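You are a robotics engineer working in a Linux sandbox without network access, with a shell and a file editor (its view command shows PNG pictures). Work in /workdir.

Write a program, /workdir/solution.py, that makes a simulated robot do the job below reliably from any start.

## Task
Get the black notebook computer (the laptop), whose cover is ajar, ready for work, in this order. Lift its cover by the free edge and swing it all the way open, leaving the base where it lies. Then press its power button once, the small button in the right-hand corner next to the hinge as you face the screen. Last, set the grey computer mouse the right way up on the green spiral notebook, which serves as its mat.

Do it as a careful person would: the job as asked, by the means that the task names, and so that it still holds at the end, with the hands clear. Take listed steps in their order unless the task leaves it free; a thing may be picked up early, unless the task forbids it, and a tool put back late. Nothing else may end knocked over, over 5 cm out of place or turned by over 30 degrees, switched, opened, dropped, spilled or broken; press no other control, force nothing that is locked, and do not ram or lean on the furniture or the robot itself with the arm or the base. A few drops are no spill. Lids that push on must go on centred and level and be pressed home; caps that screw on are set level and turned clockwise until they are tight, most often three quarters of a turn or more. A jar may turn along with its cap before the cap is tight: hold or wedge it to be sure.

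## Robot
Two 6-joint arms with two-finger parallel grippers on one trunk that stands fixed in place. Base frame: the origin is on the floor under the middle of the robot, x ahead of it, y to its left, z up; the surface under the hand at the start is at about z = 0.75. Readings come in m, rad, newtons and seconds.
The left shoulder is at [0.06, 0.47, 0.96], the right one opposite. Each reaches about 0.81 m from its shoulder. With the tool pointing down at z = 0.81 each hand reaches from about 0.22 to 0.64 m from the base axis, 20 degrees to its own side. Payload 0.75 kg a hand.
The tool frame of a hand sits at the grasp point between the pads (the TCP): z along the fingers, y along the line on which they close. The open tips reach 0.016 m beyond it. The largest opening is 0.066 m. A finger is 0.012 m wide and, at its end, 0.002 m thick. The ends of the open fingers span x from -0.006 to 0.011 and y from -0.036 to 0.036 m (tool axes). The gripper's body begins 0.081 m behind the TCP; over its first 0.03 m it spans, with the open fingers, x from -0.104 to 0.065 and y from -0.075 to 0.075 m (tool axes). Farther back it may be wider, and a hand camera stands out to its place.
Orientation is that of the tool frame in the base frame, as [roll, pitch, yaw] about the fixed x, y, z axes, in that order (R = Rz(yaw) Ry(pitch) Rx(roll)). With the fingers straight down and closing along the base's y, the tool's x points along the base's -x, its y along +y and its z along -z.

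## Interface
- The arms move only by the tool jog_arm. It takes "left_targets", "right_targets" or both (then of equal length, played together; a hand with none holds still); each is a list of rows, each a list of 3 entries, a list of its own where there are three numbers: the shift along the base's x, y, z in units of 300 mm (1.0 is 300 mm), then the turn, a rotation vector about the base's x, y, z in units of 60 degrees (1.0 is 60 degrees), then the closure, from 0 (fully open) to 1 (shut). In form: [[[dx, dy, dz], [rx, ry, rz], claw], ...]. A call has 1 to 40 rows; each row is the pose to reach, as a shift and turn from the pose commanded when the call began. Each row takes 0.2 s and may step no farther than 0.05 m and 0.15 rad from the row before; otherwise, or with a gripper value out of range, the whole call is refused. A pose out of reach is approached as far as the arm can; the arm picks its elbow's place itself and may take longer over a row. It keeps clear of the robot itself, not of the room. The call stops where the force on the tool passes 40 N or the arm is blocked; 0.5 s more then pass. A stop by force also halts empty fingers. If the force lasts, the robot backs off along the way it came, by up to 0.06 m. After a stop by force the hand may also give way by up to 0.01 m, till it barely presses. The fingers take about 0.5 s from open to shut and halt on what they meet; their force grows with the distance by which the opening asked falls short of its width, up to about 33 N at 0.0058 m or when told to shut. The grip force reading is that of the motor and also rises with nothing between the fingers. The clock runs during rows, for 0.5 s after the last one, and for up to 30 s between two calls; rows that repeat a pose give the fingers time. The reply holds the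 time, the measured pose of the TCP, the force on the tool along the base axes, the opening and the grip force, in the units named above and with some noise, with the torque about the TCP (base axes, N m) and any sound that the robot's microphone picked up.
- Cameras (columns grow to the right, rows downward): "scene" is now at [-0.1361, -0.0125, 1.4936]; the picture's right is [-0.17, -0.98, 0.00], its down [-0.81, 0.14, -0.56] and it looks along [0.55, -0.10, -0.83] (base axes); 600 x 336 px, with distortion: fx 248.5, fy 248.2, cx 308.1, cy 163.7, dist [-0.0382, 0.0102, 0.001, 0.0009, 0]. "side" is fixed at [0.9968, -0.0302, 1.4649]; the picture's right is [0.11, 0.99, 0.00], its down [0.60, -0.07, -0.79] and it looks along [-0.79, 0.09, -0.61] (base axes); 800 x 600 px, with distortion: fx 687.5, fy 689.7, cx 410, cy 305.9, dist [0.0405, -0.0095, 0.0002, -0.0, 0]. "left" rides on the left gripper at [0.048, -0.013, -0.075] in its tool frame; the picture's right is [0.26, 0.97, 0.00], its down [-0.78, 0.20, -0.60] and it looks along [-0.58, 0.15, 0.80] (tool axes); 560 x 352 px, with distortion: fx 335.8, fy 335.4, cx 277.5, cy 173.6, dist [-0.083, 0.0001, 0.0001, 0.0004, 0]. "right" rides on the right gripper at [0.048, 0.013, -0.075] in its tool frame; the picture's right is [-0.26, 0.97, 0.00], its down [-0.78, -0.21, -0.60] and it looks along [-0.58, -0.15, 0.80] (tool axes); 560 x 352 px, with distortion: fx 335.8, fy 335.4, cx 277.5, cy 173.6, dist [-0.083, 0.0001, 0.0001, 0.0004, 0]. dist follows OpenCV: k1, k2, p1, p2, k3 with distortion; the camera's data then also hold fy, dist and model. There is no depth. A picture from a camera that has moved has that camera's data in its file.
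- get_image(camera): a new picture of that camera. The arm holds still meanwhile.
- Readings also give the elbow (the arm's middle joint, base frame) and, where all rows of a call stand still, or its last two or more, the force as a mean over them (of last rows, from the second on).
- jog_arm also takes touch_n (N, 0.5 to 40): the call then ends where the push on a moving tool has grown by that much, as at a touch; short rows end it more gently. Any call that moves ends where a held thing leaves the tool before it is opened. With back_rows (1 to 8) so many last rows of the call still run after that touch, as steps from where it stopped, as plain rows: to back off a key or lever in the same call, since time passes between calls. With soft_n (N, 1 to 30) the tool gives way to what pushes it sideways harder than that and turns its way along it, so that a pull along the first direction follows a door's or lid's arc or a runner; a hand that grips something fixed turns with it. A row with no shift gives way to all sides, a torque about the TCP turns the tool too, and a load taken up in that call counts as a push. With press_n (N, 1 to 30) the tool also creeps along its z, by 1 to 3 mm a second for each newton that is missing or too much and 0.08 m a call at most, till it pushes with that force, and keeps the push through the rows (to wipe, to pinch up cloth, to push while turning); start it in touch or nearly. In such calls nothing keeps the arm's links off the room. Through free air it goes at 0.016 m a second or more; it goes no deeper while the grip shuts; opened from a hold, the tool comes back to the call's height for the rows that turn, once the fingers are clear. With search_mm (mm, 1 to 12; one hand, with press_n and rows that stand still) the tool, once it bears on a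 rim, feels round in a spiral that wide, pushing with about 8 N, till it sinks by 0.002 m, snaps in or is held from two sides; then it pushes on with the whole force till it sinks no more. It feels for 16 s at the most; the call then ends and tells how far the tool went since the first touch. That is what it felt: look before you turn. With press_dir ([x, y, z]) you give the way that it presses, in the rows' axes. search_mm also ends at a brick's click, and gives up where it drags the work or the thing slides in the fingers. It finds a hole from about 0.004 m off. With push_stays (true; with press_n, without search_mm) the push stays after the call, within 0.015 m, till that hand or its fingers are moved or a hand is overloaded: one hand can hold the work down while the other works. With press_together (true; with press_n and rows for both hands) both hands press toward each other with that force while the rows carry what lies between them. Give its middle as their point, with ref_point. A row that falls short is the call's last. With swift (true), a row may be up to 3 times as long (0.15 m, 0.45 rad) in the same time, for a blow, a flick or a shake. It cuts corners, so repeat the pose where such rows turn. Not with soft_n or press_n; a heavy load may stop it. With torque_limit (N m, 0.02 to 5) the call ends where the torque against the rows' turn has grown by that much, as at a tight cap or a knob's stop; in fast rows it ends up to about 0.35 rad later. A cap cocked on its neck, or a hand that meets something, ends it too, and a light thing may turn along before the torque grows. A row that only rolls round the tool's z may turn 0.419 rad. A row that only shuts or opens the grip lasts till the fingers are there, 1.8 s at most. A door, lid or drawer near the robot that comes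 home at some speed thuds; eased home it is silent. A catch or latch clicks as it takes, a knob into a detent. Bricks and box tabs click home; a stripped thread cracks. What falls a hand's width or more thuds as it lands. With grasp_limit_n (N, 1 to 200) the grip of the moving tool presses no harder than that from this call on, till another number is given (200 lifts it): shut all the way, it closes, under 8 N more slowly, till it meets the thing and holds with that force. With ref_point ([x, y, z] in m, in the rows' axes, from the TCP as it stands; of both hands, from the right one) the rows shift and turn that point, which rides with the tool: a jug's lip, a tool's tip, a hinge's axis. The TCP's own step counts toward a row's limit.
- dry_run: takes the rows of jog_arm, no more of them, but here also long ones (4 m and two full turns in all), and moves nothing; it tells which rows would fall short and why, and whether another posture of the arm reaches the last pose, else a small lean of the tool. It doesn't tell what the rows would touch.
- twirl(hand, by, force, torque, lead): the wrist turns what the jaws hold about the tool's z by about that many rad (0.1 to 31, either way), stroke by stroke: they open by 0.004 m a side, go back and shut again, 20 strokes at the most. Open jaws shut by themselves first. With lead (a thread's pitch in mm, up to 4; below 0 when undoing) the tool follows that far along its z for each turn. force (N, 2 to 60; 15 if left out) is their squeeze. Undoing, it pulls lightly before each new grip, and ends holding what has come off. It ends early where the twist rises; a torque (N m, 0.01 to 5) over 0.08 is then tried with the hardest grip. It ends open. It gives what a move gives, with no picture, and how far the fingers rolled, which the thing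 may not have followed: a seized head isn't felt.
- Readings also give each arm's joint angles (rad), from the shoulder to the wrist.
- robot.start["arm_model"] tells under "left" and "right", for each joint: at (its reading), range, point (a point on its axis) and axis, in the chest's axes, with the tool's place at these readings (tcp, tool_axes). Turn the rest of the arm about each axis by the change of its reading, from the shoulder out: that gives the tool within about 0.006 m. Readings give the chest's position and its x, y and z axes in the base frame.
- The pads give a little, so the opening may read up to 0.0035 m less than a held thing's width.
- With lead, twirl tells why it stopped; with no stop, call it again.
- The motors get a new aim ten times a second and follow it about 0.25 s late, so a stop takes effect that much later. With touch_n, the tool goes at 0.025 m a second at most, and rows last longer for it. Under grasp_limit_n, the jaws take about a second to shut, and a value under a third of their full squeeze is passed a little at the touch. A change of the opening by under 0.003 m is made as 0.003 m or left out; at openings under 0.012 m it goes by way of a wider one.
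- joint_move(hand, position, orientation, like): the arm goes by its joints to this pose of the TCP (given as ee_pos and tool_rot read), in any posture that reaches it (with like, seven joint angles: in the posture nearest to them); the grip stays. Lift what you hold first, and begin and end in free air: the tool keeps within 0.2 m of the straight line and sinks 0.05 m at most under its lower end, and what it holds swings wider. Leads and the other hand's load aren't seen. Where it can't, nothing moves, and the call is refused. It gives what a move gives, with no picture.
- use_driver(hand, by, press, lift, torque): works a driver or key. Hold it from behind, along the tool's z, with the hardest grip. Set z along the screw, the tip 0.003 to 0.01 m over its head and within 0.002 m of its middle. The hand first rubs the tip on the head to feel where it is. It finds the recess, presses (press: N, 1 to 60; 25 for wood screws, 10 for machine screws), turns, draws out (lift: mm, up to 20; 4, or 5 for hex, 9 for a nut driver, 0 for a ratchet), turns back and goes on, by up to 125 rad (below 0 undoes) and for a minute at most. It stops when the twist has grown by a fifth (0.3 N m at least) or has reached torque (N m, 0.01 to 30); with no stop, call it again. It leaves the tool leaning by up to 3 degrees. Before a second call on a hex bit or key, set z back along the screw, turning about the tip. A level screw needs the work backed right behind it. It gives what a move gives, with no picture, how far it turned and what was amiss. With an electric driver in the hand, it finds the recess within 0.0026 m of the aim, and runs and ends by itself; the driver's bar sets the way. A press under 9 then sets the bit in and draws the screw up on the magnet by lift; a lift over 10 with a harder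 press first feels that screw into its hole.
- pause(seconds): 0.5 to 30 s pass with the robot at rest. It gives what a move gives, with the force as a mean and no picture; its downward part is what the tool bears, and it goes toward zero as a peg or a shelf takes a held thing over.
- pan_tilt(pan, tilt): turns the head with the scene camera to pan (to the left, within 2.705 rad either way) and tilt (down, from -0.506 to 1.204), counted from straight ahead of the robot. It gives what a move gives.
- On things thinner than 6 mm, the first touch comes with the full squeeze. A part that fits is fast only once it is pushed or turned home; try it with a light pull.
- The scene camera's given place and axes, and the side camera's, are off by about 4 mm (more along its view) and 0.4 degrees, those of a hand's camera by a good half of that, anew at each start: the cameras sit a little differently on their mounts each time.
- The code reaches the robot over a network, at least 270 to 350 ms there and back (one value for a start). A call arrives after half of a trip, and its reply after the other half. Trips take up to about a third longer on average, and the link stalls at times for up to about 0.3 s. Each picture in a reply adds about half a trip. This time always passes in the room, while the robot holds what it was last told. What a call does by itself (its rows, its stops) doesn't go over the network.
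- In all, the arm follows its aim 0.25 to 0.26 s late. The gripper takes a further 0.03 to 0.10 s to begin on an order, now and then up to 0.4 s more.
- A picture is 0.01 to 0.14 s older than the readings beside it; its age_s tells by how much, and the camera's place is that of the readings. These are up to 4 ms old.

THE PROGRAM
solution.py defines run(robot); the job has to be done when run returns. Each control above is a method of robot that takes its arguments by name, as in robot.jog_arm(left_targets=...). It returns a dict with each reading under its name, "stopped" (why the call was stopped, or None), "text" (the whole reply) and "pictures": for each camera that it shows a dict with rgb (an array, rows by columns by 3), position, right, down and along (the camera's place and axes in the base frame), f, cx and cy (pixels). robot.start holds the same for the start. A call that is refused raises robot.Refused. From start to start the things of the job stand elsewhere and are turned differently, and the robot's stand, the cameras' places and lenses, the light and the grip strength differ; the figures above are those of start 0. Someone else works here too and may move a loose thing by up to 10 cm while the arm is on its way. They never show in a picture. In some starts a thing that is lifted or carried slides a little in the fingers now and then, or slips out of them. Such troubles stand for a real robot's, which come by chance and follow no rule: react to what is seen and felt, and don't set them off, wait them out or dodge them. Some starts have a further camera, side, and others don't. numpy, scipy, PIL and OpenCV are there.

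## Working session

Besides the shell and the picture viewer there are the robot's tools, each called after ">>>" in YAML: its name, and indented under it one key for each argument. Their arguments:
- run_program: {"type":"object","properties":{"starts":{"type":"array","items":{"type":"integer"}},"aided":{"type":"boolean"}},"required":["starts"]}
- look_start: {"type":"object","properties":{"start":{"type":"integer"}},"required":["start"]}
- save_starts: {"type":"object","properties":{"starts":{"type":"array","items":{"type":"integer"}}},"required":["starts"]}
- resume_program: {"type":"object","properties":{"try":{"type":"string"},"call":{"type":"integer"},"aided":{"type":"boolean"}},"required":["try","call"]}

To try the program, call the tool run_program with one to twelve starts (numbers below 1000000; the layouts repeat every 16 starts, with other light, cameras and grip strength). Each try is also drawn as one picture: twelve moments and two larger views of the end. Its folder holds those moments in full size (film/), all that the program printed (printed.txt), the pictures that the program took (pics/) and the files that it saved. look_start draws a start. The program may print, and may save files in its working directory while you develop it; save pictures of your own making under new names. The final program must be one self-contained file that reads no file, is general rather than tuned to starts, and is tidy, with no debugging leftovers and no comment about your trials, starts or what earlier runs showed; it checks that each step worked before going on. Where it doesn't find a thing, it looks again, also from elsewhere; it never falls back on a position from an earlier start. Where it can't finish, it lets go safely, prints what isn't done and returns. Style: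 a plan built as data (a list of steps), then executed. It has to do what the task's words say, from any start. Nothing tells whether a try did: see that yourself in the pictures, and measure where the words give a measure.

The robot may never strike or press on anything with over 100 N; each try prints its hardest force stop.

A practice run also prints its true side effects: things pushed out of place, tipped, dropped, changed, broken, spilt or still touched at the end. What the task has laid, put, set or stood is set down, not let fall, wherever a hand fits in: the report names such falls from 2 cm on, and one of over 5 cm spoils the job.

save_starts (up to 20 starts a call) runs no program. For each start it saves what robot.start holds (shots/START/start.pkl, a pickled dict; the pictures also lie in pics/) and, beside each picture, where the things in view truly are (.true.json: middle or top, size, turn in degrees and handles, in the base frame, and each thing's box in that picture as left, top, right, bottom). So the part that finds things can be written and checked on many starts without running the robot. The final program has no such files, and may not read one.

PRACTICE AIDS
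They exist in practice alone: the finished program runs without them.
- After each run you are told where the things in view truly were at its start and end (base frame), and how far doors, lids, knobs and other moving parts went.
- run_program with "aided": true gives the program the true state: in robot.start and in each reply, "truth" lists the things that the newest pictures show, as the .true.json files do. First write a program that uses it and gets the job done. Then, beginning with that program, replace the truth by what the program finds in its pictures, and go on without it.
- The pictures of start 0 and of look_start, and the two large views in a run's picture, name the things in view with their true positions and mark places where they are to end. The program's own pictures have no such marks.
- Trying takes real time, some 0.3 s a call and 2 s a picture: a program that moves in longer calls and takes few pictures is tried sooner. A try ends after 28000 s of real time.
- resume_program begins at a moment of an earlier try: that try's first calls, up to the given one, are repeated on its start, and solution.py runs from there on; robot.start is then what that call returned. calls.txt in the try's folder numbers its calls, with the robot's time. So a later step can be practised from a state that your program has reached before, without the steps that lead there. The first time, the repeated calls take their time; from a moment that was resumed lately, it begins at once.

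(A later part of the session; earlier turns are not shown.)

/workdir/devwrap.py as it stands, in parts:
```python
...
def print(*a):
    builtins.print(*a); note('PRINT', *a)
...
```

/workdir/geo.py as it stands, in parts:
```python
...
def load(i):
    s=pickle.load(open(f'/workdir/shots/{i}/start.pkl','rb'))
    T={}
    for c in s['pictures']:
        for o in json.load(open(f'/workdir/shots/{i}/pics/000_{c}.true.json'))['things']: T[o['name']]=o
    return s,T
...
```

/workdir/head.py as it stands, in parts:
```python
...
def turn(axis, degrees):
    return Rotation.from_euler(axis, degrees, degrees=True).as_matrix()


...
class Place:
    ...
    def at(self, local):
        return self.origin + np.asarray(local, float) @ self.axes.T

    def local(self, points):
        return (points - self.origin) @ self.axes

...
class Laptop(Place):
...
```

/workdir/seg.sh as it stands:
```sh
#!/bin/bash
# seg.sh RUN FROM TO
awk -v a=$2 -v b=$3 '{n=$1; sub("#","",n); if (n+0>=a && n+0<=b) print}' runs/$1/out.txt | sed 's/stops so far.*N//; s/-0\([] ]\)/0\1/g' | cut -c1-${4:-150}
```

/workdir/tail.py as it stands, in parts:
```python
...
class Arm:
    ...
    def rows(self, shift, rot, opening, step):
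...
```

>>> run_program:
  starts: [1001]
  aided: true

```text
start 1001: the program ran to its end; ended at 156 s after 90 calls; force stops 0; side effects: none; picture: runs/032_start1001/film.png
truly, at the start (base frame, m): laptop lid middle [0.382, -0.08, 0.813], turned to 20.0 degrees (shut 0.0, open 105.0); computer mouse middle [0.283, 0.224, 0.769], turned 7.0 degrees; notebook middle [0.44, 0.203, 0.756], turned 90.0 degrees; laptop middle [0.375, -0.08, 0.76], turned 90.0 degrees
truly, at the end (base frame, m): laptop lid middle [0.387, -0.059, 0.798], turned to 12.4 degrees (shut 0.0, open 105.0); computer mouse middle [0.283, 0.224, 0.769], turned 7.0 degrees; notebook middle [0.44, 0.203, 0.756], turned 90.0 degrees; Left key middle [0.527, 0.467, 0.772], slid to -0.0 (shut 0.0, open 0.004); Down key middle [0.526, 0.448, 0.772], slid to -0.0 (shut 0.0, open 0.004); Right key middle [0.526, 0.43, 0.772], slid to -0.0 (shut 0.0, open 0.004); right Ctrl key middle [0.527, 0.493, 0.772], slid to -0.0 (shut 0.0, open 0.004); Menu key middle [0.528, 0.516, 0.772], slid to -0.0 (shut 0.0, open 0.004); number pad 0 key middle [0.525, 0.397, 0.772], slid to -0.0 (shut 0.0, open 0.004); Fn key middle [0.529, 0.539, 0.772], slid to -0.0 (shut 0.0, open 0.004); number pad dot key middle [0.524, 0.369, 0.772], slid to -0.0 (shut 0.0, open 0.004); right Alt key middle [0.529, 0.563, 0.772], slid to -0.0 (shut 0.0, open 0.004); right Shift key middle [0.547, 0.506, 0.772], slid to -0.0 (shut 0.0, open 0.004); number pad 1 key middle [0.544, 0.406, 0.772], slid to -0.0 (shut 0.0, open 0.004); number pad 2 key middle [0.543, 0.387, 0.772], slid to -0.0 (shut 0.0, open 0.004); number pad Enter key middle [0.533, 0.35, 0.772], slid to -0.0 (shut 0.0, open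 0.004)
truly, parts that move: laptop lid turns from 0 (shut) to 105 (open) degrees: 20 at the start, 12.4 to 20 on the way, 12.4 at the end; Down key slides from 0 (shut) to 4 (open) mm: -0 at the start, -0 to -0 on the way, -0 at the end; Left key slides from 0 (shut) to 4 (open) mm: -0 at the start, -0 to -0 on the way, -0 at the end; Right key slides from 0 (shut) to 4 (open) mm: -0 at the start, -0 to -0 on the way, -0 at the end; right Ctrl key slides from 0 (shut) to 4 (open) mm: -0 at the start, -0 to -0 on the way, -0 at the end; Menu key slides from 0 (shut) to 4 (open) mm: -0 at the start, -0 to -0 on the way, -0 at the end; number pad 0 key slides from 0 (shut) to 4 (open) mm: -0 at the start, -0 to -0 on the way, -0 at the end; Fn key slides from 0 (shut) to 4 (open) mm: -0 at the start, -0 to -0 on the way, -0 at the end
```

```bash
cd /workdir && ./seg.sh 032_start1001 3 36 150
```

```text
   #4 laptop [494.8 -81.1 -0.3 19.9] 0.356 ERR [1.8 -1.1 -0.3 -0.1]
   #6 laptop [487.5 -84.1 -0.1 20] 0.28 ERR [-5.5 -4.1 -0.1 0]
   #8 laptop [494.2 -81.4 -0.3 20] 0.297 ERR [1.2 -1.4 -0.3 0]
   #10 laptop [492.5 -82.6 -0.4 20.1] 0.284 ERR [-0.5 -2.6 -0.4 0.1]
   #10 mount 4 [-0.3 0.2 -0.3 -0.2 -0.8 -0.7] 1.0
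   #11 laptop [494.2 -76.8 -0.1 20.4] 0.292 ERR [1.2 3.2 -0.1 0.4]
   #11 ===== lift the cover by its free edge 0
   #12 laptop [494.2 -76.7 -0.1 20.4] 0.293 ERR [1.2 3.3 -0.1 0.4]
13 r enter [312 -333 893] e [-1 0 0] 1 lag [1 0 0] F [4 0 6] w 66 | lid 20.0 [0 0 0] -0.0
14 r enter [313 -334 892] e [0 0 -1] 1 lag [0 0 1] F [6 -1 3] w 16 | lid 20.0 [0 0 0] -0.0
15 r enter [309 -305 800] e [-4 -1 1] 1 lag [4 1 0] F [-9 -2 8] w 16 | lid 20.0 [0 0 0] -0.0
16 r enter [312 -244 799] e [-1 -1 -2] 0 lag [5 2 2] F [-9 -3 5] w 16 | lid 20.0 [0 0 0] -0.0
17 r bear_down [312 -242 794] e [7 1 1] 1 lag [-2 1 1] F [6 0 4] w 16 | lid 20.0 [0 0 0] -0.0
18 r bear_down [305 -243 789] e [0 1 1] 0 lag [-2 0 0] F [6 0 3] w 16 | lid 20.0 [0 0 0] -0.0
19 r bear_down [306 -242 787] e [0 2 4] 1 lag [-2 -1 -4] F [4 1 12] w 15 | lid 19.9 [0 0 0] -0.0
20 r bear_down [306 -242 786] e [0 0 6] 1 lag [-3 -2 -10] F [-3 -3 24] w 14 | lid 19.9 [0 0 0] -0.0
21 r bear_down [306 -242 786] e [0 0 2] 0 lag [-3 -2 -11] F [-8 -4 31] w 14 | lid 19.9 [0 0 0] -0.0
   #22 laptop [494.5 -76.9 -0.2 20.5] 0.261 ERR [1.5 3.1 -0.2 0.6]
23 l enter [255 -64 937] e [1 6 -9] 1 lag [-1 -6 9] F [-2 16 2] w 66 | lid 19.8 [0 0 0] -0.0 R [306 -242 786] [-7 -4 30]
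24 l enter [254 -74 896] e [0 -5 9] 1 lag [-1 -1 0] F [-1 -2 8] w 66 | lid 19.8 [0 0 0] -0.0 R [306 -242 786] [-7 -4 30]
25 l enter [275 -77 872] e [-13 -7 12] 2 lag [12 7 -12] F [-9 8 17] w 65 | lid 15.4 [0 0 0] -0.0 R [306 -242 786] [-8 -4 30]
26 l lift_cove [303 -63 872] e [-4 7 -31] 5 lag [4 -7 31] F [-1 4 -8] w 66 | lid 15.4 [0 0 0] -0.0 R [306 -242 786] [-9 -5 29]
27 l lift_cove [286 -67 877] e [0 3 -25] 1 lag [0 -3 25] F [5 -18 -8] w 14 | lid 15.4 [0 0 0] -0.0 R [306 -242 786] [-7 -4 30]
   #27 felt 25.5
28 l lift_cove [313 -63 891] e [-3 7 -32] 1 lag [3 -7 32] F [-2 4 -8] w 66 | lid 15.4 [0 0 0] -0.0 R [306 -242 786] [-8 -4 29]
29 l lift_cove [297 -67 896] e [0 2 -27] 1 lag [0 -2 27] F [5 -19 -7] w 14 | lid 15.4 [0 0 0] -0.0 R [306 -242 786] [-8 -4 30]
   #29 felt 30.7
30 l lift_cove [323 -63 910] e [-3 6 -32] 1 lag [3 -6 32] F [-2 3 -8] w 66 | lid 15.4 [0 0 0] -0.0 R [306 -242 786] [-9 -4 29]
31 l lift_cove [310 -68 915] e [0 1 -26] 1 lag [0 -1 26] F [6 -18 -6] w 14 | lid 15.4 [0 0 0] -0.0 R [306 -242 786] [-9 -4 29]
   #31 felt 36.1
32 l lift_cove [336 -65 928] e [-3 4 -33] 1 lag [3 -4 33] F [-2 2 -8] w 65 | lid 15.4 [0 0 0] -0.0 R [306 -242 786] [-8 -3 30]
33 l lift_cove [326 -68 933] e [2 1 -25] 1 lag [-2 -1 25] F [5 -20 -4] w 14 | lid 15.4 [0 0 0] -0.0 R [306 -242 786] [-7 -4 30]
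   #33 felt 42.2
34 l lift_cove [352 -66 948] e [-2 3 -31] 1 lag [2 -3 31] F [-2 4 -7] w 66 | lid 15.4 [0 0 0] -0.0 R [306 -242 786] [-8 -4 29]
35 l lift_cove [344 -67 948] e [2 2 -28] 1 lag [-2 -2 28] F [5 -15 -5] w 14 | lid 15.4 [0 0 0] -0.0 R [306 -242 786] [-8 -4 29]
   #35 felt 48.1
36 l lift_cove [369 -68 971] e [-3 1 -22] 1 lag [3 -1 22] F [-4 11 -5] w 66 | lid 15.4 [0 0 0] -0.0 R [306 -242 786] [-8 -4 29]
```

```bash
cd /workdir && cat > t20.py <<'E'
from head import *
import pickle,glob,sys,re
np.set_printoptions(precision=0,suppress=True,linewidth=200)
seen=set();rows=[]
for f in sorted(sum([glob.glob(f'runs/{r}*/log.pkl') for r in sys.argv[1:]],[]))[::-1]:
    st=f[5:-8].split('start')[1]
    if st in seen: continue
    seen.add(st)
    L=pickle.load(open(f,'rb')); ids=[int(l.split()[0]) for l in open(f[:-7]+'out.txt') if ' l lift_cove' in l]
    def clear(i):
        r=L[i][1]; lid=[o for o in r['truth'] if o['name']=='laptop lid'][0]
        t=Laptop(lid['pivot'][0],lid['pivot'][1],-np.degrees(lid['axis'][0]),lid['now'])
        R=Rotation.from_euler('xyz',r['left_tool_rot']).as_matrix(); tip=r['left_ee_pos']+R@[0,-r['left_grip_width']/2,0.0165]
        e=t.at(turn('y',t.angle)@[-0.24,t.local(tip)[1],-0.002]); return (e-tip)@R[:,1]*1000
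    rows.append(f'{st}: before {clear(ids[0]-2):.0f} under {clear(ids[0]-1):.0f} contact {np.array([clear(i) for i in ids[0:3]])}')
for a in range(0,len(rows),3): print(' | '.join(rows[a:a+3]))
E
python3 t20.py 025 026 029 030 032
```

```text
1001: before 5 under -7 contact [-22. -43. -44.] | 166: before 12 under 20 contact [3. 5. 6.] | 164: before 8 under 20 contact [-2. -1.  2.]
163: before 9 under 20 contact [-2. -2. -0.] | 162: before 11 under 20 contact [5. 6. 5.] | 161: before 10 under 20 contact [1. 0. 4.]
160: before 9 under 17 contact [-3. -2. -3.] | 156: before 8 under 14 contact [2. 3. 2.] | 140: before 10 under 15 contact [2. 3. 2.]
141: before 11 under 10 contact [ -5. -13. -10.] | 125: before 12 under 12 contact [ -5. -13. -11.] | 124: before 9 under 15 contact [2. 2. 2.]
108: before 13 under 18 contact [3. 3. 2.] | 104: before 11 under 19 contact [3. 2. 3.] | 115: before 12 under 16 contact [-0. -1.  1.]
113: before 7 under 16 contact [-1.  0.  3.] | 107: before 7 under 16 contact [1. 2. 1.] | 106: before 11 under 20 contact [5. 6. 6.]
102: before 8 under 19 contact [3. 4. 3.] | 101: before 13 under 22 contact [ 2. -4. -3.] | 7: before 9 under 16 contact [-1. -2. -1.]
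5: before 10 under 20 contact [ 1. -4. -3.] | 4: before 7 under 22 contact [ 0. -1.  4.] | 15: before 11 under 19 contact [3. 4. 2.]
13: before 6 under 6 contact [ -7. -13. -12.] | 12: before 11 under 16 contact [2. 3. 2.]
```

```bash
cd /workdir && ./seg.sh 032_start1001 51 68 150 | sed 's/ lag \[[^]]*\]//; s/ R \[.*//'
```

```text
51 r withdraw [300 -470 1071] e [0 0 1] 0 F [-1 1 -1] w 66 | lid 15.5 [5 9 0] -0.0
   #52 laptop [500.2 -68 0.2 15.8] 0.289 ERR [2.2 3 0.2 0.3]
   #52 ===== lift the cover by its free edge 1
   #53 laptop [500.2 -67.9 0.2 15.8] 0.298 ERR [2.2 3.1 0.2 0.3]
54 r enter [320 -326 892] e [-1 0 0] 1 F [5 0 5] w 66 | lid 15.5 [5 9 0] -0.0
55 r enter [320 -326 892] e [0 0 -1] 0 F [5 -1 3] w 16 | lid 15.5 [5 9 0] -0.0
56 r enter [316 -297 799] e [-4 -2 1] 1 F [-9 -1 6] w 16 | lid 15.5 [5 9 0] -0.0
57 r enter [319 -239 798] e [-1 -3 -3] 0 F [-10 -8 7] w 16 | lid 15.5 [6 13 0] -0.6
58 r bear_down [319 -234 794] e [8 2 2] 1 F [5 -4 4] w 16 | lid 15.5 [6 14 0] -0.6
59 r bear_down [312 -233 789] e [0 3 1] 0 F [6 0 4] w 16 | lid 15.4 [6 14 0] -0.6
60 r bear_down [310 -234 787] e [-2 2 4] 1 F [-7 1 16] w 15 | lid 15.4 [6 14 0] -0.6
61 r bear_down [310 -234 786] e [1 0 5] 1 F [-10 -3 26] w 14 | lid 15.4 [6 14 0] -0.6
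   #62 laptop [502 -62.2 -0.6 16] 0.246 ERR [3 3.8 -0.1 0.6]
63 l enter [256 -56 919] e [1 6 -8] 1 F [-3 16 2] w 66 | lid 15.4 [6 14 0] -0.6
64 l enter [256 -68 876] e [1 -5 9] 1 F [1 -3 7] w 65 | lid 15.3 [6 14 0] -0.6
65 l enter [258 -71 865] e [-31 -9 24] 2 F [-9 6 12] w 65 | lid 12.9 [6 14 0] -0.6
66 l lift_cove [318 -49 860] e [11 13 -24] 3 F [-4 9 -2] w 66 | lid 12.6 [6 14 0] -0.6
67 l lift_cove [302 -52 864] e [14 10 -30] 0 F [4 -18 -8] w 14 | lid 12.5 [6 14 0] -0.6
   #67 felt 23.6
68 l lift_cove [328 -49 878] e [10 12 -37] 1 F [-3 2 -8] w 66 | lid 12.5 [6 14 0] -0.6
```

```bash
cd /workdir && wc -l head.py tail.py && cat tail.py
```

```text
  412 head.py
  503 tail.py
  915 total


# ---------------------------------------------------------------- the robot

class Arm:
    """One arm. Moves count from the measured pose, which works off the lag of the soft joints."""

    def __init__(self, rig, name, side):
        self.rig, self.name = rig, name
        self.shoulder = np.array([0.06, 0.47 * side, 0.96])
        self.rest = Pose(self.shoulder + [0.24, 0, 0.12], pointing(90, 90))
        self.rest_posture = [0, -0.4, 0, 2.0, 0, 1.6, 1.57 * side]
        self.resting = False
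        self.aim = self.pose.pos
        self.opening = OPEN
        self.camera_error = np.zeros(3)
        self.trail = []  # the poses by which the hand gets back into free air, the nearest last

    @property
    def pose(self):
        readings = self.rig.readings
        return Pose(np.array(readings[self.name + "_ee_pos"]),
                    Rotation.from_euler("xyz", readings[self.name + "_tool_rot"]).as_matrix())

    @property
    def force(self):
        return np.array(self.rig.readings[self.name + "_contact_force"])

    @property
    def width(self):
        return self.rig.readings[self.name + "_grip_width"]

    def rows(self, shift, rot, opening, step):
        spin = Rotation.from_matrix(rot @ self.pose.rot.T).as_rotvec()
        change = opening - self.opening
        count = int(np.clip(np.ceil(max(np.linalg.norm(shift) / step, abs(change) / 2 / step,
                                        np.linalg.norm(spin) / 0.12)), 1, 30))
        return [[(shift * part / 0.3).tolist(), (spin * part / np.radians(60)).tolist(),
                 float(np.clip(1 - (self.opening + change * part) / OPEN, 0, 1))]
                for part in np.arange(1, count + 1) / count]

    def move(self, goal=None, opening=None, step=0.025, keep_lag=True, linger=0, **options):
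        """One straight move in rows of step; without keep_lag, goal is the motors' aim, so their push is known."""
        goal = goal or self.pose
        opening = self.opening if opening is None else opening
        start = self.pose.pos
        shift = goal.pos - (start if keep_lag else self.aim)
        rows = self.rows(shift, goal.rot, opening, step)
        reply = self.rig.call("jog_arm", **{self.name + "_targets": rows + rows[-1:] * linger}, **options)
        self.aim = self.aim + (self.pose.pos - start if "out of reach" in reply["text"] else shift)
        self.opening = opening
        moved(self, goal, reply)  #DEV
        self.rig.heed_stop(reply)

    def reach(self, goal, within=0.012, **options):
        for _ in range(3):
            self.move(goal, **options)
            if np.linalg.norm(goal.pos - self.pose.pos) < within:
                break

    def creep(self, goal, step, start=None):
        """Keep to a straight line by short moves, each of which corrects the one before."""
        start = start or self.pose
        way, spin = goal.pos - start.pos, Rotation.from_matrix(goal.rot @ start.rot.T).as_rotvec()
        length = np.linalg.norm(way)
        for _ in range(int((length + 0.04) / step)):
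            done = (self.pose.pos - start.pos) @ unit(way)
            if done > length - step / 3:
                break
            part = min((done + step) / length, 1)
            rot = Rotation.from_rotvec(part * spin).as_matrix() @ start.rot
            self.move(Pose(start.pos + part * way, rot), step=0.012)

    def can_reach(self, goal):
        rows = self.rows(goal.pos - self.aim, goal.rot, self.opening, 0.04)
        return "fall short" not in self.rig.call("dry_run", **{self.name + "_targets": rows})["text"]

    def travel(self, goal, posture):
        reply = self.rig.call("joint_move", hand=self.name, position=goal.pos.tolist(), like=list(map(float, posture)),
                              orientation=Rotation.from_matrix(goal.rot).as_euler("xyz").tolist())
        self.aim, self.resting = goal.pos, goal is self.rest and not reply["stopped"]
        moved(self, goal, reply)  #DEV
        self.rig.heed_stop(reply)

    def enter(self, trail, posture, opening=OPEN):
        """Swing over to the first pose, set the fingers and go on through the others."""
        self.travel(trail[0], posture)
        if opening != self.opening:
            self.move(opening=opening)
        self.trail = trail[:1]
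        for pose in trail[1:]:
            self.move(pose, step=0.015)
            self.trail.append(pose)

    def bear_down(self, goal, force, depth=0.02, until=lambda: False):
        """Sink in short steps till the hand bears on something with about that force."""
        stalled = False
        for _ in range(30):
            height, load = self.pose.pos[2], self.force[2] - FRICTION
            if until() or load > force and (stalled or load > 10):
                return
            if height < goal.pos[2] - depth:
                break
            drop = np.clip((force + 5 - load) / STIFFNESS, 0.002, 0.006)
            over = self.pose if stalled or load > 5 else goal
            self.move(Pose(np.r_[over.pos[:2], height - drop], over.rot), step=0.003)
            stalled = height - self.pose.pos[2] < drop / 2
        raise Trouble(f"the {self.name} hand felt nothing under it")

    def ease(self):
        """Take the push off what the hand bears on, without lifting it."""
        for _ in range(6):
            if self.force[2] > FRICTION - 2:
                self.move(shifted(self.pose, 0.0025 * Z))

    def withdraw(self):
        """Back out along the trail and go to rest with open fingers."""
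        while self.trail:
            with suppress(Trouble):
                self.reach(self.trail.pop())
        if not self.resting:
            self.travel(self.rest, self.rest_posture)
        if self.opening != OPEN:
            self.move(opening=OPEN)

    def look(self, calibrate=False):
        """A picture from the hand; with open fingers it can also tell how the camera sits."""
        view = self.rig.look(self.name)
        if calibrate:
            self.camera_error = find_fingertips(view, self.pose) - FINGERTIPS
            note('camera', self.camera_error * 1000)  #DEV
        view.position -= self.pose.rot @ self.camera_error
        return view


class Rig:
    """The robot with its newest readings and what it has heard."""

    def __init__(self, robot):
        self.robot, self.readings = robot, dict(robot.start)
        self.clicks = self.button_clicks = 0
        self.mount_error = self.last_laptop = None
        self.felt_stop = False
        self.arms = self.left, self.right = Arm(self, "left", 1), Arm(self, "right", -1)

    def call(self, control, **arguments):
        try:
            reply = getattr(self.robot, control)(**arguments)
        except self.robot.Refused as refusal:
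            raise Trouble(f"{control} was refused ({refusal})") from None
        self.readings.update(reply)
        self.clicks += str(reply.get("heard")).count("click")
        return reply

    def heed_stop(self, reply):
        """A stop of either arm resets the aims of both."""
        if reply["stopped"]:
            for arm in self.arms:
                arm.aim = arm.pose.pos
            raise Trouble(reply["stopped"])

    def look(self, camera):
        return View(self.call("get_image", camera=camera)["pictures"][camera])

    def calibrate(self):
        """Whichever way the head is turned, its camera must put the laptop in the same place."""
        sightings = []
        for pan, tilt in HEAD_POSTURES:
            self.call("pan_tilt", pan=pan, tilt=tilt)
            view = self.look("scene")
            laptop = find_laptop(view)
            if laptop is not None:
                sightings.append((view, laptop.at(-0.1 * X)))
        self.mount_error = mount_error(sightings)

    def scene(self):
        view = self.look("scene").remounted(self.mount_error)
        view.position += HEAD_OFFSET
        return view

    def search(self, finder, name):
        """What finder makes out in the scene picture, with the head turned elsewhere if need be."""
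        for pan, tilt in HEAD_POSTURES:
            found = finder(self.scene())
            if found is not None:
                return found
            self.call("pan_tilt", pan=pan, tilt=tilt)
        raise Trouble(f"the {name} is nowhere to be seen")

    def laptop(self):
        self.last_laptop = self.search(lambda view: find_laptop(view, self.last_laptop), "laptop")
        return self.last_laptop

    def notebook(self):
        return self.search(find_notebook, "notebook")

    def clear_hands(self):
        for arm, _ in itertools.product(self.arms, range(2)):
            with suppress(Trouble):
                arm.withdraw()


# ---------------------------------------------------------------- the cover

def hook(laptop, side, angle, depth=0.022, opening=OPEN, gap=0.0, back=0.0):
    """The left hand with its lower finger by depth past the free edge and gap short of the cover, then drawn back."""
    dip = np.interp(angle, [20, 40, 60, 105], [37, 38, 50, 27])
    skew = np.interp(angle, [20, 46, 105], [25, 27, 23])
    rot = laptop.axes @ turn("y", dip) @ turn("z", -skew) @ pointing(0, 0, 90)
    edge = turn("y", angle) @ [-COVER_LENGTH, side, -gap]
    tip = edge + turn("y", max(angle, dip)) @ X * depth - turn("y", dip) @ X * back
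    return Pose(laptop.at(tip) - rot @ [0, -opening / 2, FINGERTIPS[2]], rot)


def hook_trail(laptop, side, angle):
    before, under = (hook(laptop, side, angle, 0.025, gap=0.018, back=back) for back in (0.043, 0))
    return [shifted(before, 0.06 * Z), before, under]


def hooked_angle(left, laptop, side):
    """The cover's angle as the lower finger tells it; the way out follows the cover."""
    x, _, z = laptop.local(left.pose.pos + left.pose.rot @ [0, -left.width / 2, FINGERTIPS[2]])
    angle = np.degrees(np.arctan2(z, -x))
    angle += 0.09 * max(38 - angle, 0)
    left.trail = hook_trail(laptop, side, angle)
    return angle


def confirm_place(rig, laptop):
    """The laptop must still lie where it was seen before the hand came."""
    now = find_laptop(rig.scene())
    if now is not None and now.distance(laptop) > 0.02:
        raise Trouble("the laptop has moved")


def lift_cover(rig):
    """One finger pins the base from the side while the other hand levers the free edge up.

    The arm is too soft to lift the stiff cover, so it follows with open jaws and the shutting finger lifts.
    """
    laptop, left, right = rig.laptop(), rig.left, rig.right
    rot = laptop.axes @ pointing(27, 105, 27)
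    pin = Pose(laptop.at([BASE_FRONT + 0.055, 0.025 - HALF_WIDTH, 0]) - rot @ [0, -0.008, FINGERTIPS[2]], rot)
    way = np.array([[0.008, -0.09, 0.11], [0.008, -0.06, 0.016], [0.008, 0, 0.018]]) @ laptop.axes.T
    right.enter([shifted(pin, offset) for offset in way], SIDE_HOLD_POSTURE, 0.016)
    right.bear_down(pin, 17, depth=0.03)
    confirm_place(rig, laptop)

    side, angle = max(0.0, -0.11 - laptop.origin[1]), laptop.angle
    left.enter(hook_trail(laptop, side, angle), HOOK_POSTURE)
    try:
        for _ in range(14):
            for ahead, opening, inward in ((0, OPEN, 0.007), (6, 0.014, -0.007)):
                goal = shifted(hook(laptop, side, angle + ahead, 0.032, opening), laptop.axes @ [inward, 0, 0.03])
                left.move(goal, opening, step=0.007, keep_lag=False)
                angle = max(hooked_angle(left, laptop, side), angle - 2)
            note('felt', round(angle, 1))  #DEV
            if angle > HALF_OPEN + 4:
                break
    finally:
        left.move(shifted(left.pose, 0.01 * Z), OPEN, keep_lag=False, linger=2)


def swing_cover(rig):
    """One hand presses on the palm rest while the other pushes the free edge round to the hinge's stop."""
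    laptop, left, right = rig.laptop(), rig.left, rig.right
    side, angle = np.clip(laptop.origin[0] - laptop.origin[1] - 0.565, 0.075, 0.14), laptop.angle
    rot = laptop.axes @ pointing(68, 87, -95)
    pin = Pose(laptop.at([BASE_FRONT + 0.035, side, 0.01]) - rot @ Z * FINGERTIPS[2], rot)
    way = np.array([[-0.055, -0.15, 0.25], [-0.045, -0.01, 0.07], [0.005, 0.005, 0.02], [0, 0, 0]]) @ laptop.axes.T
    right.enter([shifted(pin, offset) for offset in way], TOP_HOLD_POSTURE, 0.0)
    pressing = dict(press_n=18, press_dir=[0, 0, -1], push_stays=True)
    right.move(linger=9, **pressing)
    right.trail[-2:] = [shifted(right.pose, 0.03 * Z), right.pose]
    right.move(shifted(right.pose, laptop.axes @ [-0.008, 0, 0]), step=0.002, linger=2, **pressing)  # takes up the play

    left.enter(hook_trail(laptop, side, angle), HOOK_POSTURE)
    least_lag = np.inf
    for _ in range(20):
        left.move(hook(laptop, side, angle + np.clip(FULLY_OPEN - 5 - angle, 2, 8)), step=0.007)
        angle, lag = hooked_angle(left, laptop, side), np.linalg.norm((left.aim - left.pose.pos)[:2])
        note('felt', round(angle, 1))  #DEV
        rig.felt_stop = angle > FULLY_OPEN - 7 and lag > least_lag + 0.006
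        if rig.felt_stop or angle > FULLY_OPEN + 11:
            break
        if angle > FULLY_OPEN - 15:
            least_lag = min(least_lag, lag)
    left.move(shifted(left.pose, 0.01 * Z), step=0.01, keep_lag=False)


def cover_is_open(rig):
    """A picture tells the angle only to a few degrees; the feel of the hinge's stop makes up for that."""
    return rig.laptop().angle > FULLY_OPEN - (6 if rig.felt_stop else 0.5)


# ---------------------------------------------------------------- the button

def press_button(rig):
    """The right hand's camera leads the fingertips onto the button; they sink till it clicks."""
    laptop, right = rig.laptop(), rig.right
    rot = laptop.axes @ pointing(65, 0, 180)

    def over(button, back, up, aside=0.0):
        return Pose(button + laptop.axes @ [0.0015 - back, aside, up] - rot @ (FINGERTIPS - 0.005 * X), rot)

    corner = laptop.at(BUTTON_CORNER)
    right.enter([over(corner, 0.13, 0.24), over(corner, 0.045, 0.1)], BUTTON_POSTURE)
    right.look(calibrate=True)
    for aside in (0, 0.025, -0.025):
        right.move(over(corner, 0.026, 0.055, aside), 0.03, step=0.01)
        button = find_button(right.look(), corner, 0.03)
        if button is not None:
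            break
    else:
        raise Trouble("the power button is nowhere to be seen")
    for back, up in ((0.016, 0.038), (0.007, 0.022)):
        right.move(over(button, back, up), step=0.008)
        button = find_button(right.look(), button, 0.015)
        if button is None:
            raise Trouble("the power button was lost from sight")
    right.move(over(button, 0, 0.01), step=0.008)
    right.move(opening=0.0)
    right.look()  #DEV
    right.trail.append(over(button, 0.01, 0.055))
    clicks = rig.clicks
    try:
        right.bear_down(over(button, 0, 0), 24, until=lambda: rig.clicks > clicks)
    finally:
        rig.clear_hands()
        rig.call("pause", seconds=3)
        rig.button_clicks += rig.clicks - clicks


def button_was_pressed(rig):
    """Either sign will do, so that the button is never pressed a second time."""
    screen_is_lit(rig.scene(), rig.laptop())  #DEV
    return rig.button_clicks > 0 or screen_is_lit(rig.scene(), rig.laptop())


# ---------------------------------------------------------------- the mouse

def hover(left, place):
    """Bring the hand's camera straight over a place, turned so that the wrist has room left."""
    toward = place.origin - left.shoulder
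    bearing = np.degrees(np.arctan2(-toward[1], toward[0]))
    heading = WRIST_RANGE - bearing - (WRIST_RANGE - bearing - place.yaw) % 180
    pose = Pose(np.r_[place.origin[:2], TABLE + 0.13], pointing(115, heading))
    if left.resting:
        left.travel(shifted(pose, 0.14 * Z), np.radians([bearing, 0, 0, 110, 0, 60, bearing + heading]))
    left.trail = [shifted(pose, 0.14 * Z)]
    left.move(pose)
    return heading


def locate_mouse(rig, notebook):
    """Check the scene camera's guess with the hand's camera, else search round the notebook with it."""
    view = rig.scene()
    near, far = (find_mouse(view, notebook.origin - 0.15 * X, reach, least=0.8) for reach in (0.25, 0.45))
    around = [(-0.16, 0), (-0.16, 0.1), (-0.16, -0.08), (-0.07, 0), (-0.07, 0.12), (-0.16, 0.2), (0, 0.02)]
    places = [Place(notebook.origin + [x, y, 0], 90) for x, y in around]
    for place in filter(None, [near, *places, far]):
        with suppress(Trouble):
            heading = hover(rig.left, place)
            mouse = find_mouse(rig.left.look(calibrate=True), place.origin, 0.15)
            if mouse is not None:
                return mouse, heading if abs(folded(mouse.yaw - heading)) < 12 else hover(rig.left, mouse)
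    raise Trouble("the mouse is nowhere to be seen")


def grasp(left, mouse, heading):
    """The fingertips on the table on both sides of the mouse's waist; near the robot the hand leans away from it."""
    for lean in range(0, 25, 4):
        rot = turn("y", lean) @ pointing(90, heading + folded(mouse.yaw - heading))
        goal = Pose(mouse.at([0.005, 0, abs(rot[2, 1]) * OPEN / 2]) - rot @ FINGERTIPS, rot)
        if left.can_reach(shifted(goal, [-0.005, 0, -0.005])):
            break
    note('lean', lean)  #DEV
    return goal


def track_mouse(view, last):
    """The mouse near its last sighting; a faint match will do if it agrees with that."""
    mouse = find_mouse(view, last.origin, 0.12)
    if mouse is None:
        mouse = find_mouse(view, last.origin, 0.045, least=0.4)
        if mouse is None or mouse.distance(last) > 0.012 or abs(folded(mouse.yaw - last.yaw, 360)) > 8:
            raise Trouble("the mouse is no longer where it was seen")
    return mouse


def straddle_mouse(rig, notebook):
    """Close in on the mouse under the hand's camera till the fingers stand on both sides of it."""
    left = rig.left
    mouse, heading = locate_mouse(rig, notebook)
    goal = grasp(left, mouse, heading)
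    for height, ahead in ((0.06, 0.035), (0.037, 0.02)):
        for _ in range(3):
            left.move(shifted(goal, goal.rot @ [ahead, 0, -height]), step=0.012)
            left.trail = [shifted(goal, 0.24 * Z), shifted(goal, 0.065 * Z)]
            before, mouse = mouse, track_mouse(left.look(), mouse)
            if abs(folded(mouse.yaw - heading)) > 30:
                raise Trouble("the mouse has been turned")
            goal = grasp(left, mouse, heading)
            if mouse.distance(before) < height / 4:
                break
    left.creep(shifted(goal, 0.03 * Z), 0.008)
    left.bear_down(goal, 4, depth=0.018)
    left.look()  #DEV
    if left.pose.pos[2] > goal.pos[2] + 0.019:
        raise Trouble("the fingers did not get down beside the mouse")
    left.ease()
    return mouse


def holds_mouse(left):
    return left.opening == 0 and left.width > 0.045


def move_mouse(rig):
    """Carry the mouse low over the table, just as it lay, and set it down on the middle of the notebook."""
    left, notebook = rig.left, rig.notebook()
    mouse = straddle_mouse(rig, notebook)
    try:
        left.move(opening=0.0, step=1.0, grasp_limit_n=20)
        if not holds_mouse(left):
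            raise Trouble("the fingers missed the mouse")
        held = left.pose
        left.creep(shifted(held, [0.015, 0, CARRY_HEIGHT - max(mouse.origin[2] - TABLE, 0)]), 0.007)
        for _ in range(3):
            goal = shifted(held, notebook.origin - mouse.origin)
            left.creep(Pose(np.r_[goal.pos[:2], left.pose.pos[2]], goal.rot), 0.015)
            now = find_notebook(rig.scene())
            left.look()  #DEV
            if now is None or now.distance(notebook) < 0.02:
                break
            notebook = now
        if not holds_mouse(left):
            raise Trouble("the mouse slipped out of the fingers")
        left.bear_down(goal, 4, depth=0.03)
    finally:
        let_go(left, mouse)


def let_go(left, mouse):
    """Set down what the hand still holds and open it slowly.

    The mouse's round sole tips easily to its right, so the fingers keep a little to its left as they rise.
    """
    if holds_mouse(left) and left.force[2] < FRICTION + 4:
        with suppress(Trouble):
            left.bear_down(left.pose, 4, depth=0.06)
    left.trail = [shifted(left.pose, (left.rest.pos - left.pose.pos) * [0.2, 0.2, 0.7])]
    left.ease()
    clear = shifted(left.pose, mouse.axes @ [0, 0.001, 0])
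    left.move(opening=OPEN, step=0.0016, linger=3)
    left.creep(shifted(clear, 0.024 * Z), 0.003, start=clear)
    left.creep(shifted(clear, 0.05 * Z), 0.01)
    left.move(shifted(left.pose, left.pose.rot @ [0.035, 0, -0.02]))  #DEV
    left.look()  #DEV


def mouse_on_notebook(rig):
    notebook = rig.notebook()
    mouse = find_mouse(rig.scene(), notebook.origin, 0.08)
    return mouse is not None and notebook.margin(mouse.at(SHELL)) > 0.003


# ---------------------------------------------------------------- the plan

Step = namedtuple("Step", "name act done attempts")

PLAN = [
    Step("look at the laptop from several sides", Rig.calibrate, lambda rig: rig.mount_error is not None, 2),
    Step("lift the cover by its free edge", lift_cover, lambda rig: rig.laptop().angle > HALF_OPEN, 4),
    Step("swing the cover all the way open", swing_cover, cover_is_open, 4),
    Step("press the power button once", press_button, button_was_pressed, 4),
    Step("set the mouse on the notebook", move_mouse, mouse_on_notebook, 8),
    Step("leave the cover all the way open", swing_cover, cover_is_open, 1),
]


def carry_out(rig, step):
    """Act till the step's check holds, with the hands clear for each check."""
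    for attempt in range(step.attempts + 1):
        rig.clear_hands()
        try:
            if step.done(rig):
                return True
            note('=====', step.name, attempt)  #DEV
            if attempt < step.attempts:
                step.act(rig)
        except Trouble as trouble:
            print(f"Trying to {step.name}: {trouble}.")
    return False


def run(robot):
    rig = Rig(robot)
    for number, step in enumerate(PLAN):
        if not carry_out(rig, step):
            print("Not done: " + "; ".join(rest.name for rest in PLAN[number:]) + ".")
            return
    print("All steps are done.")
```

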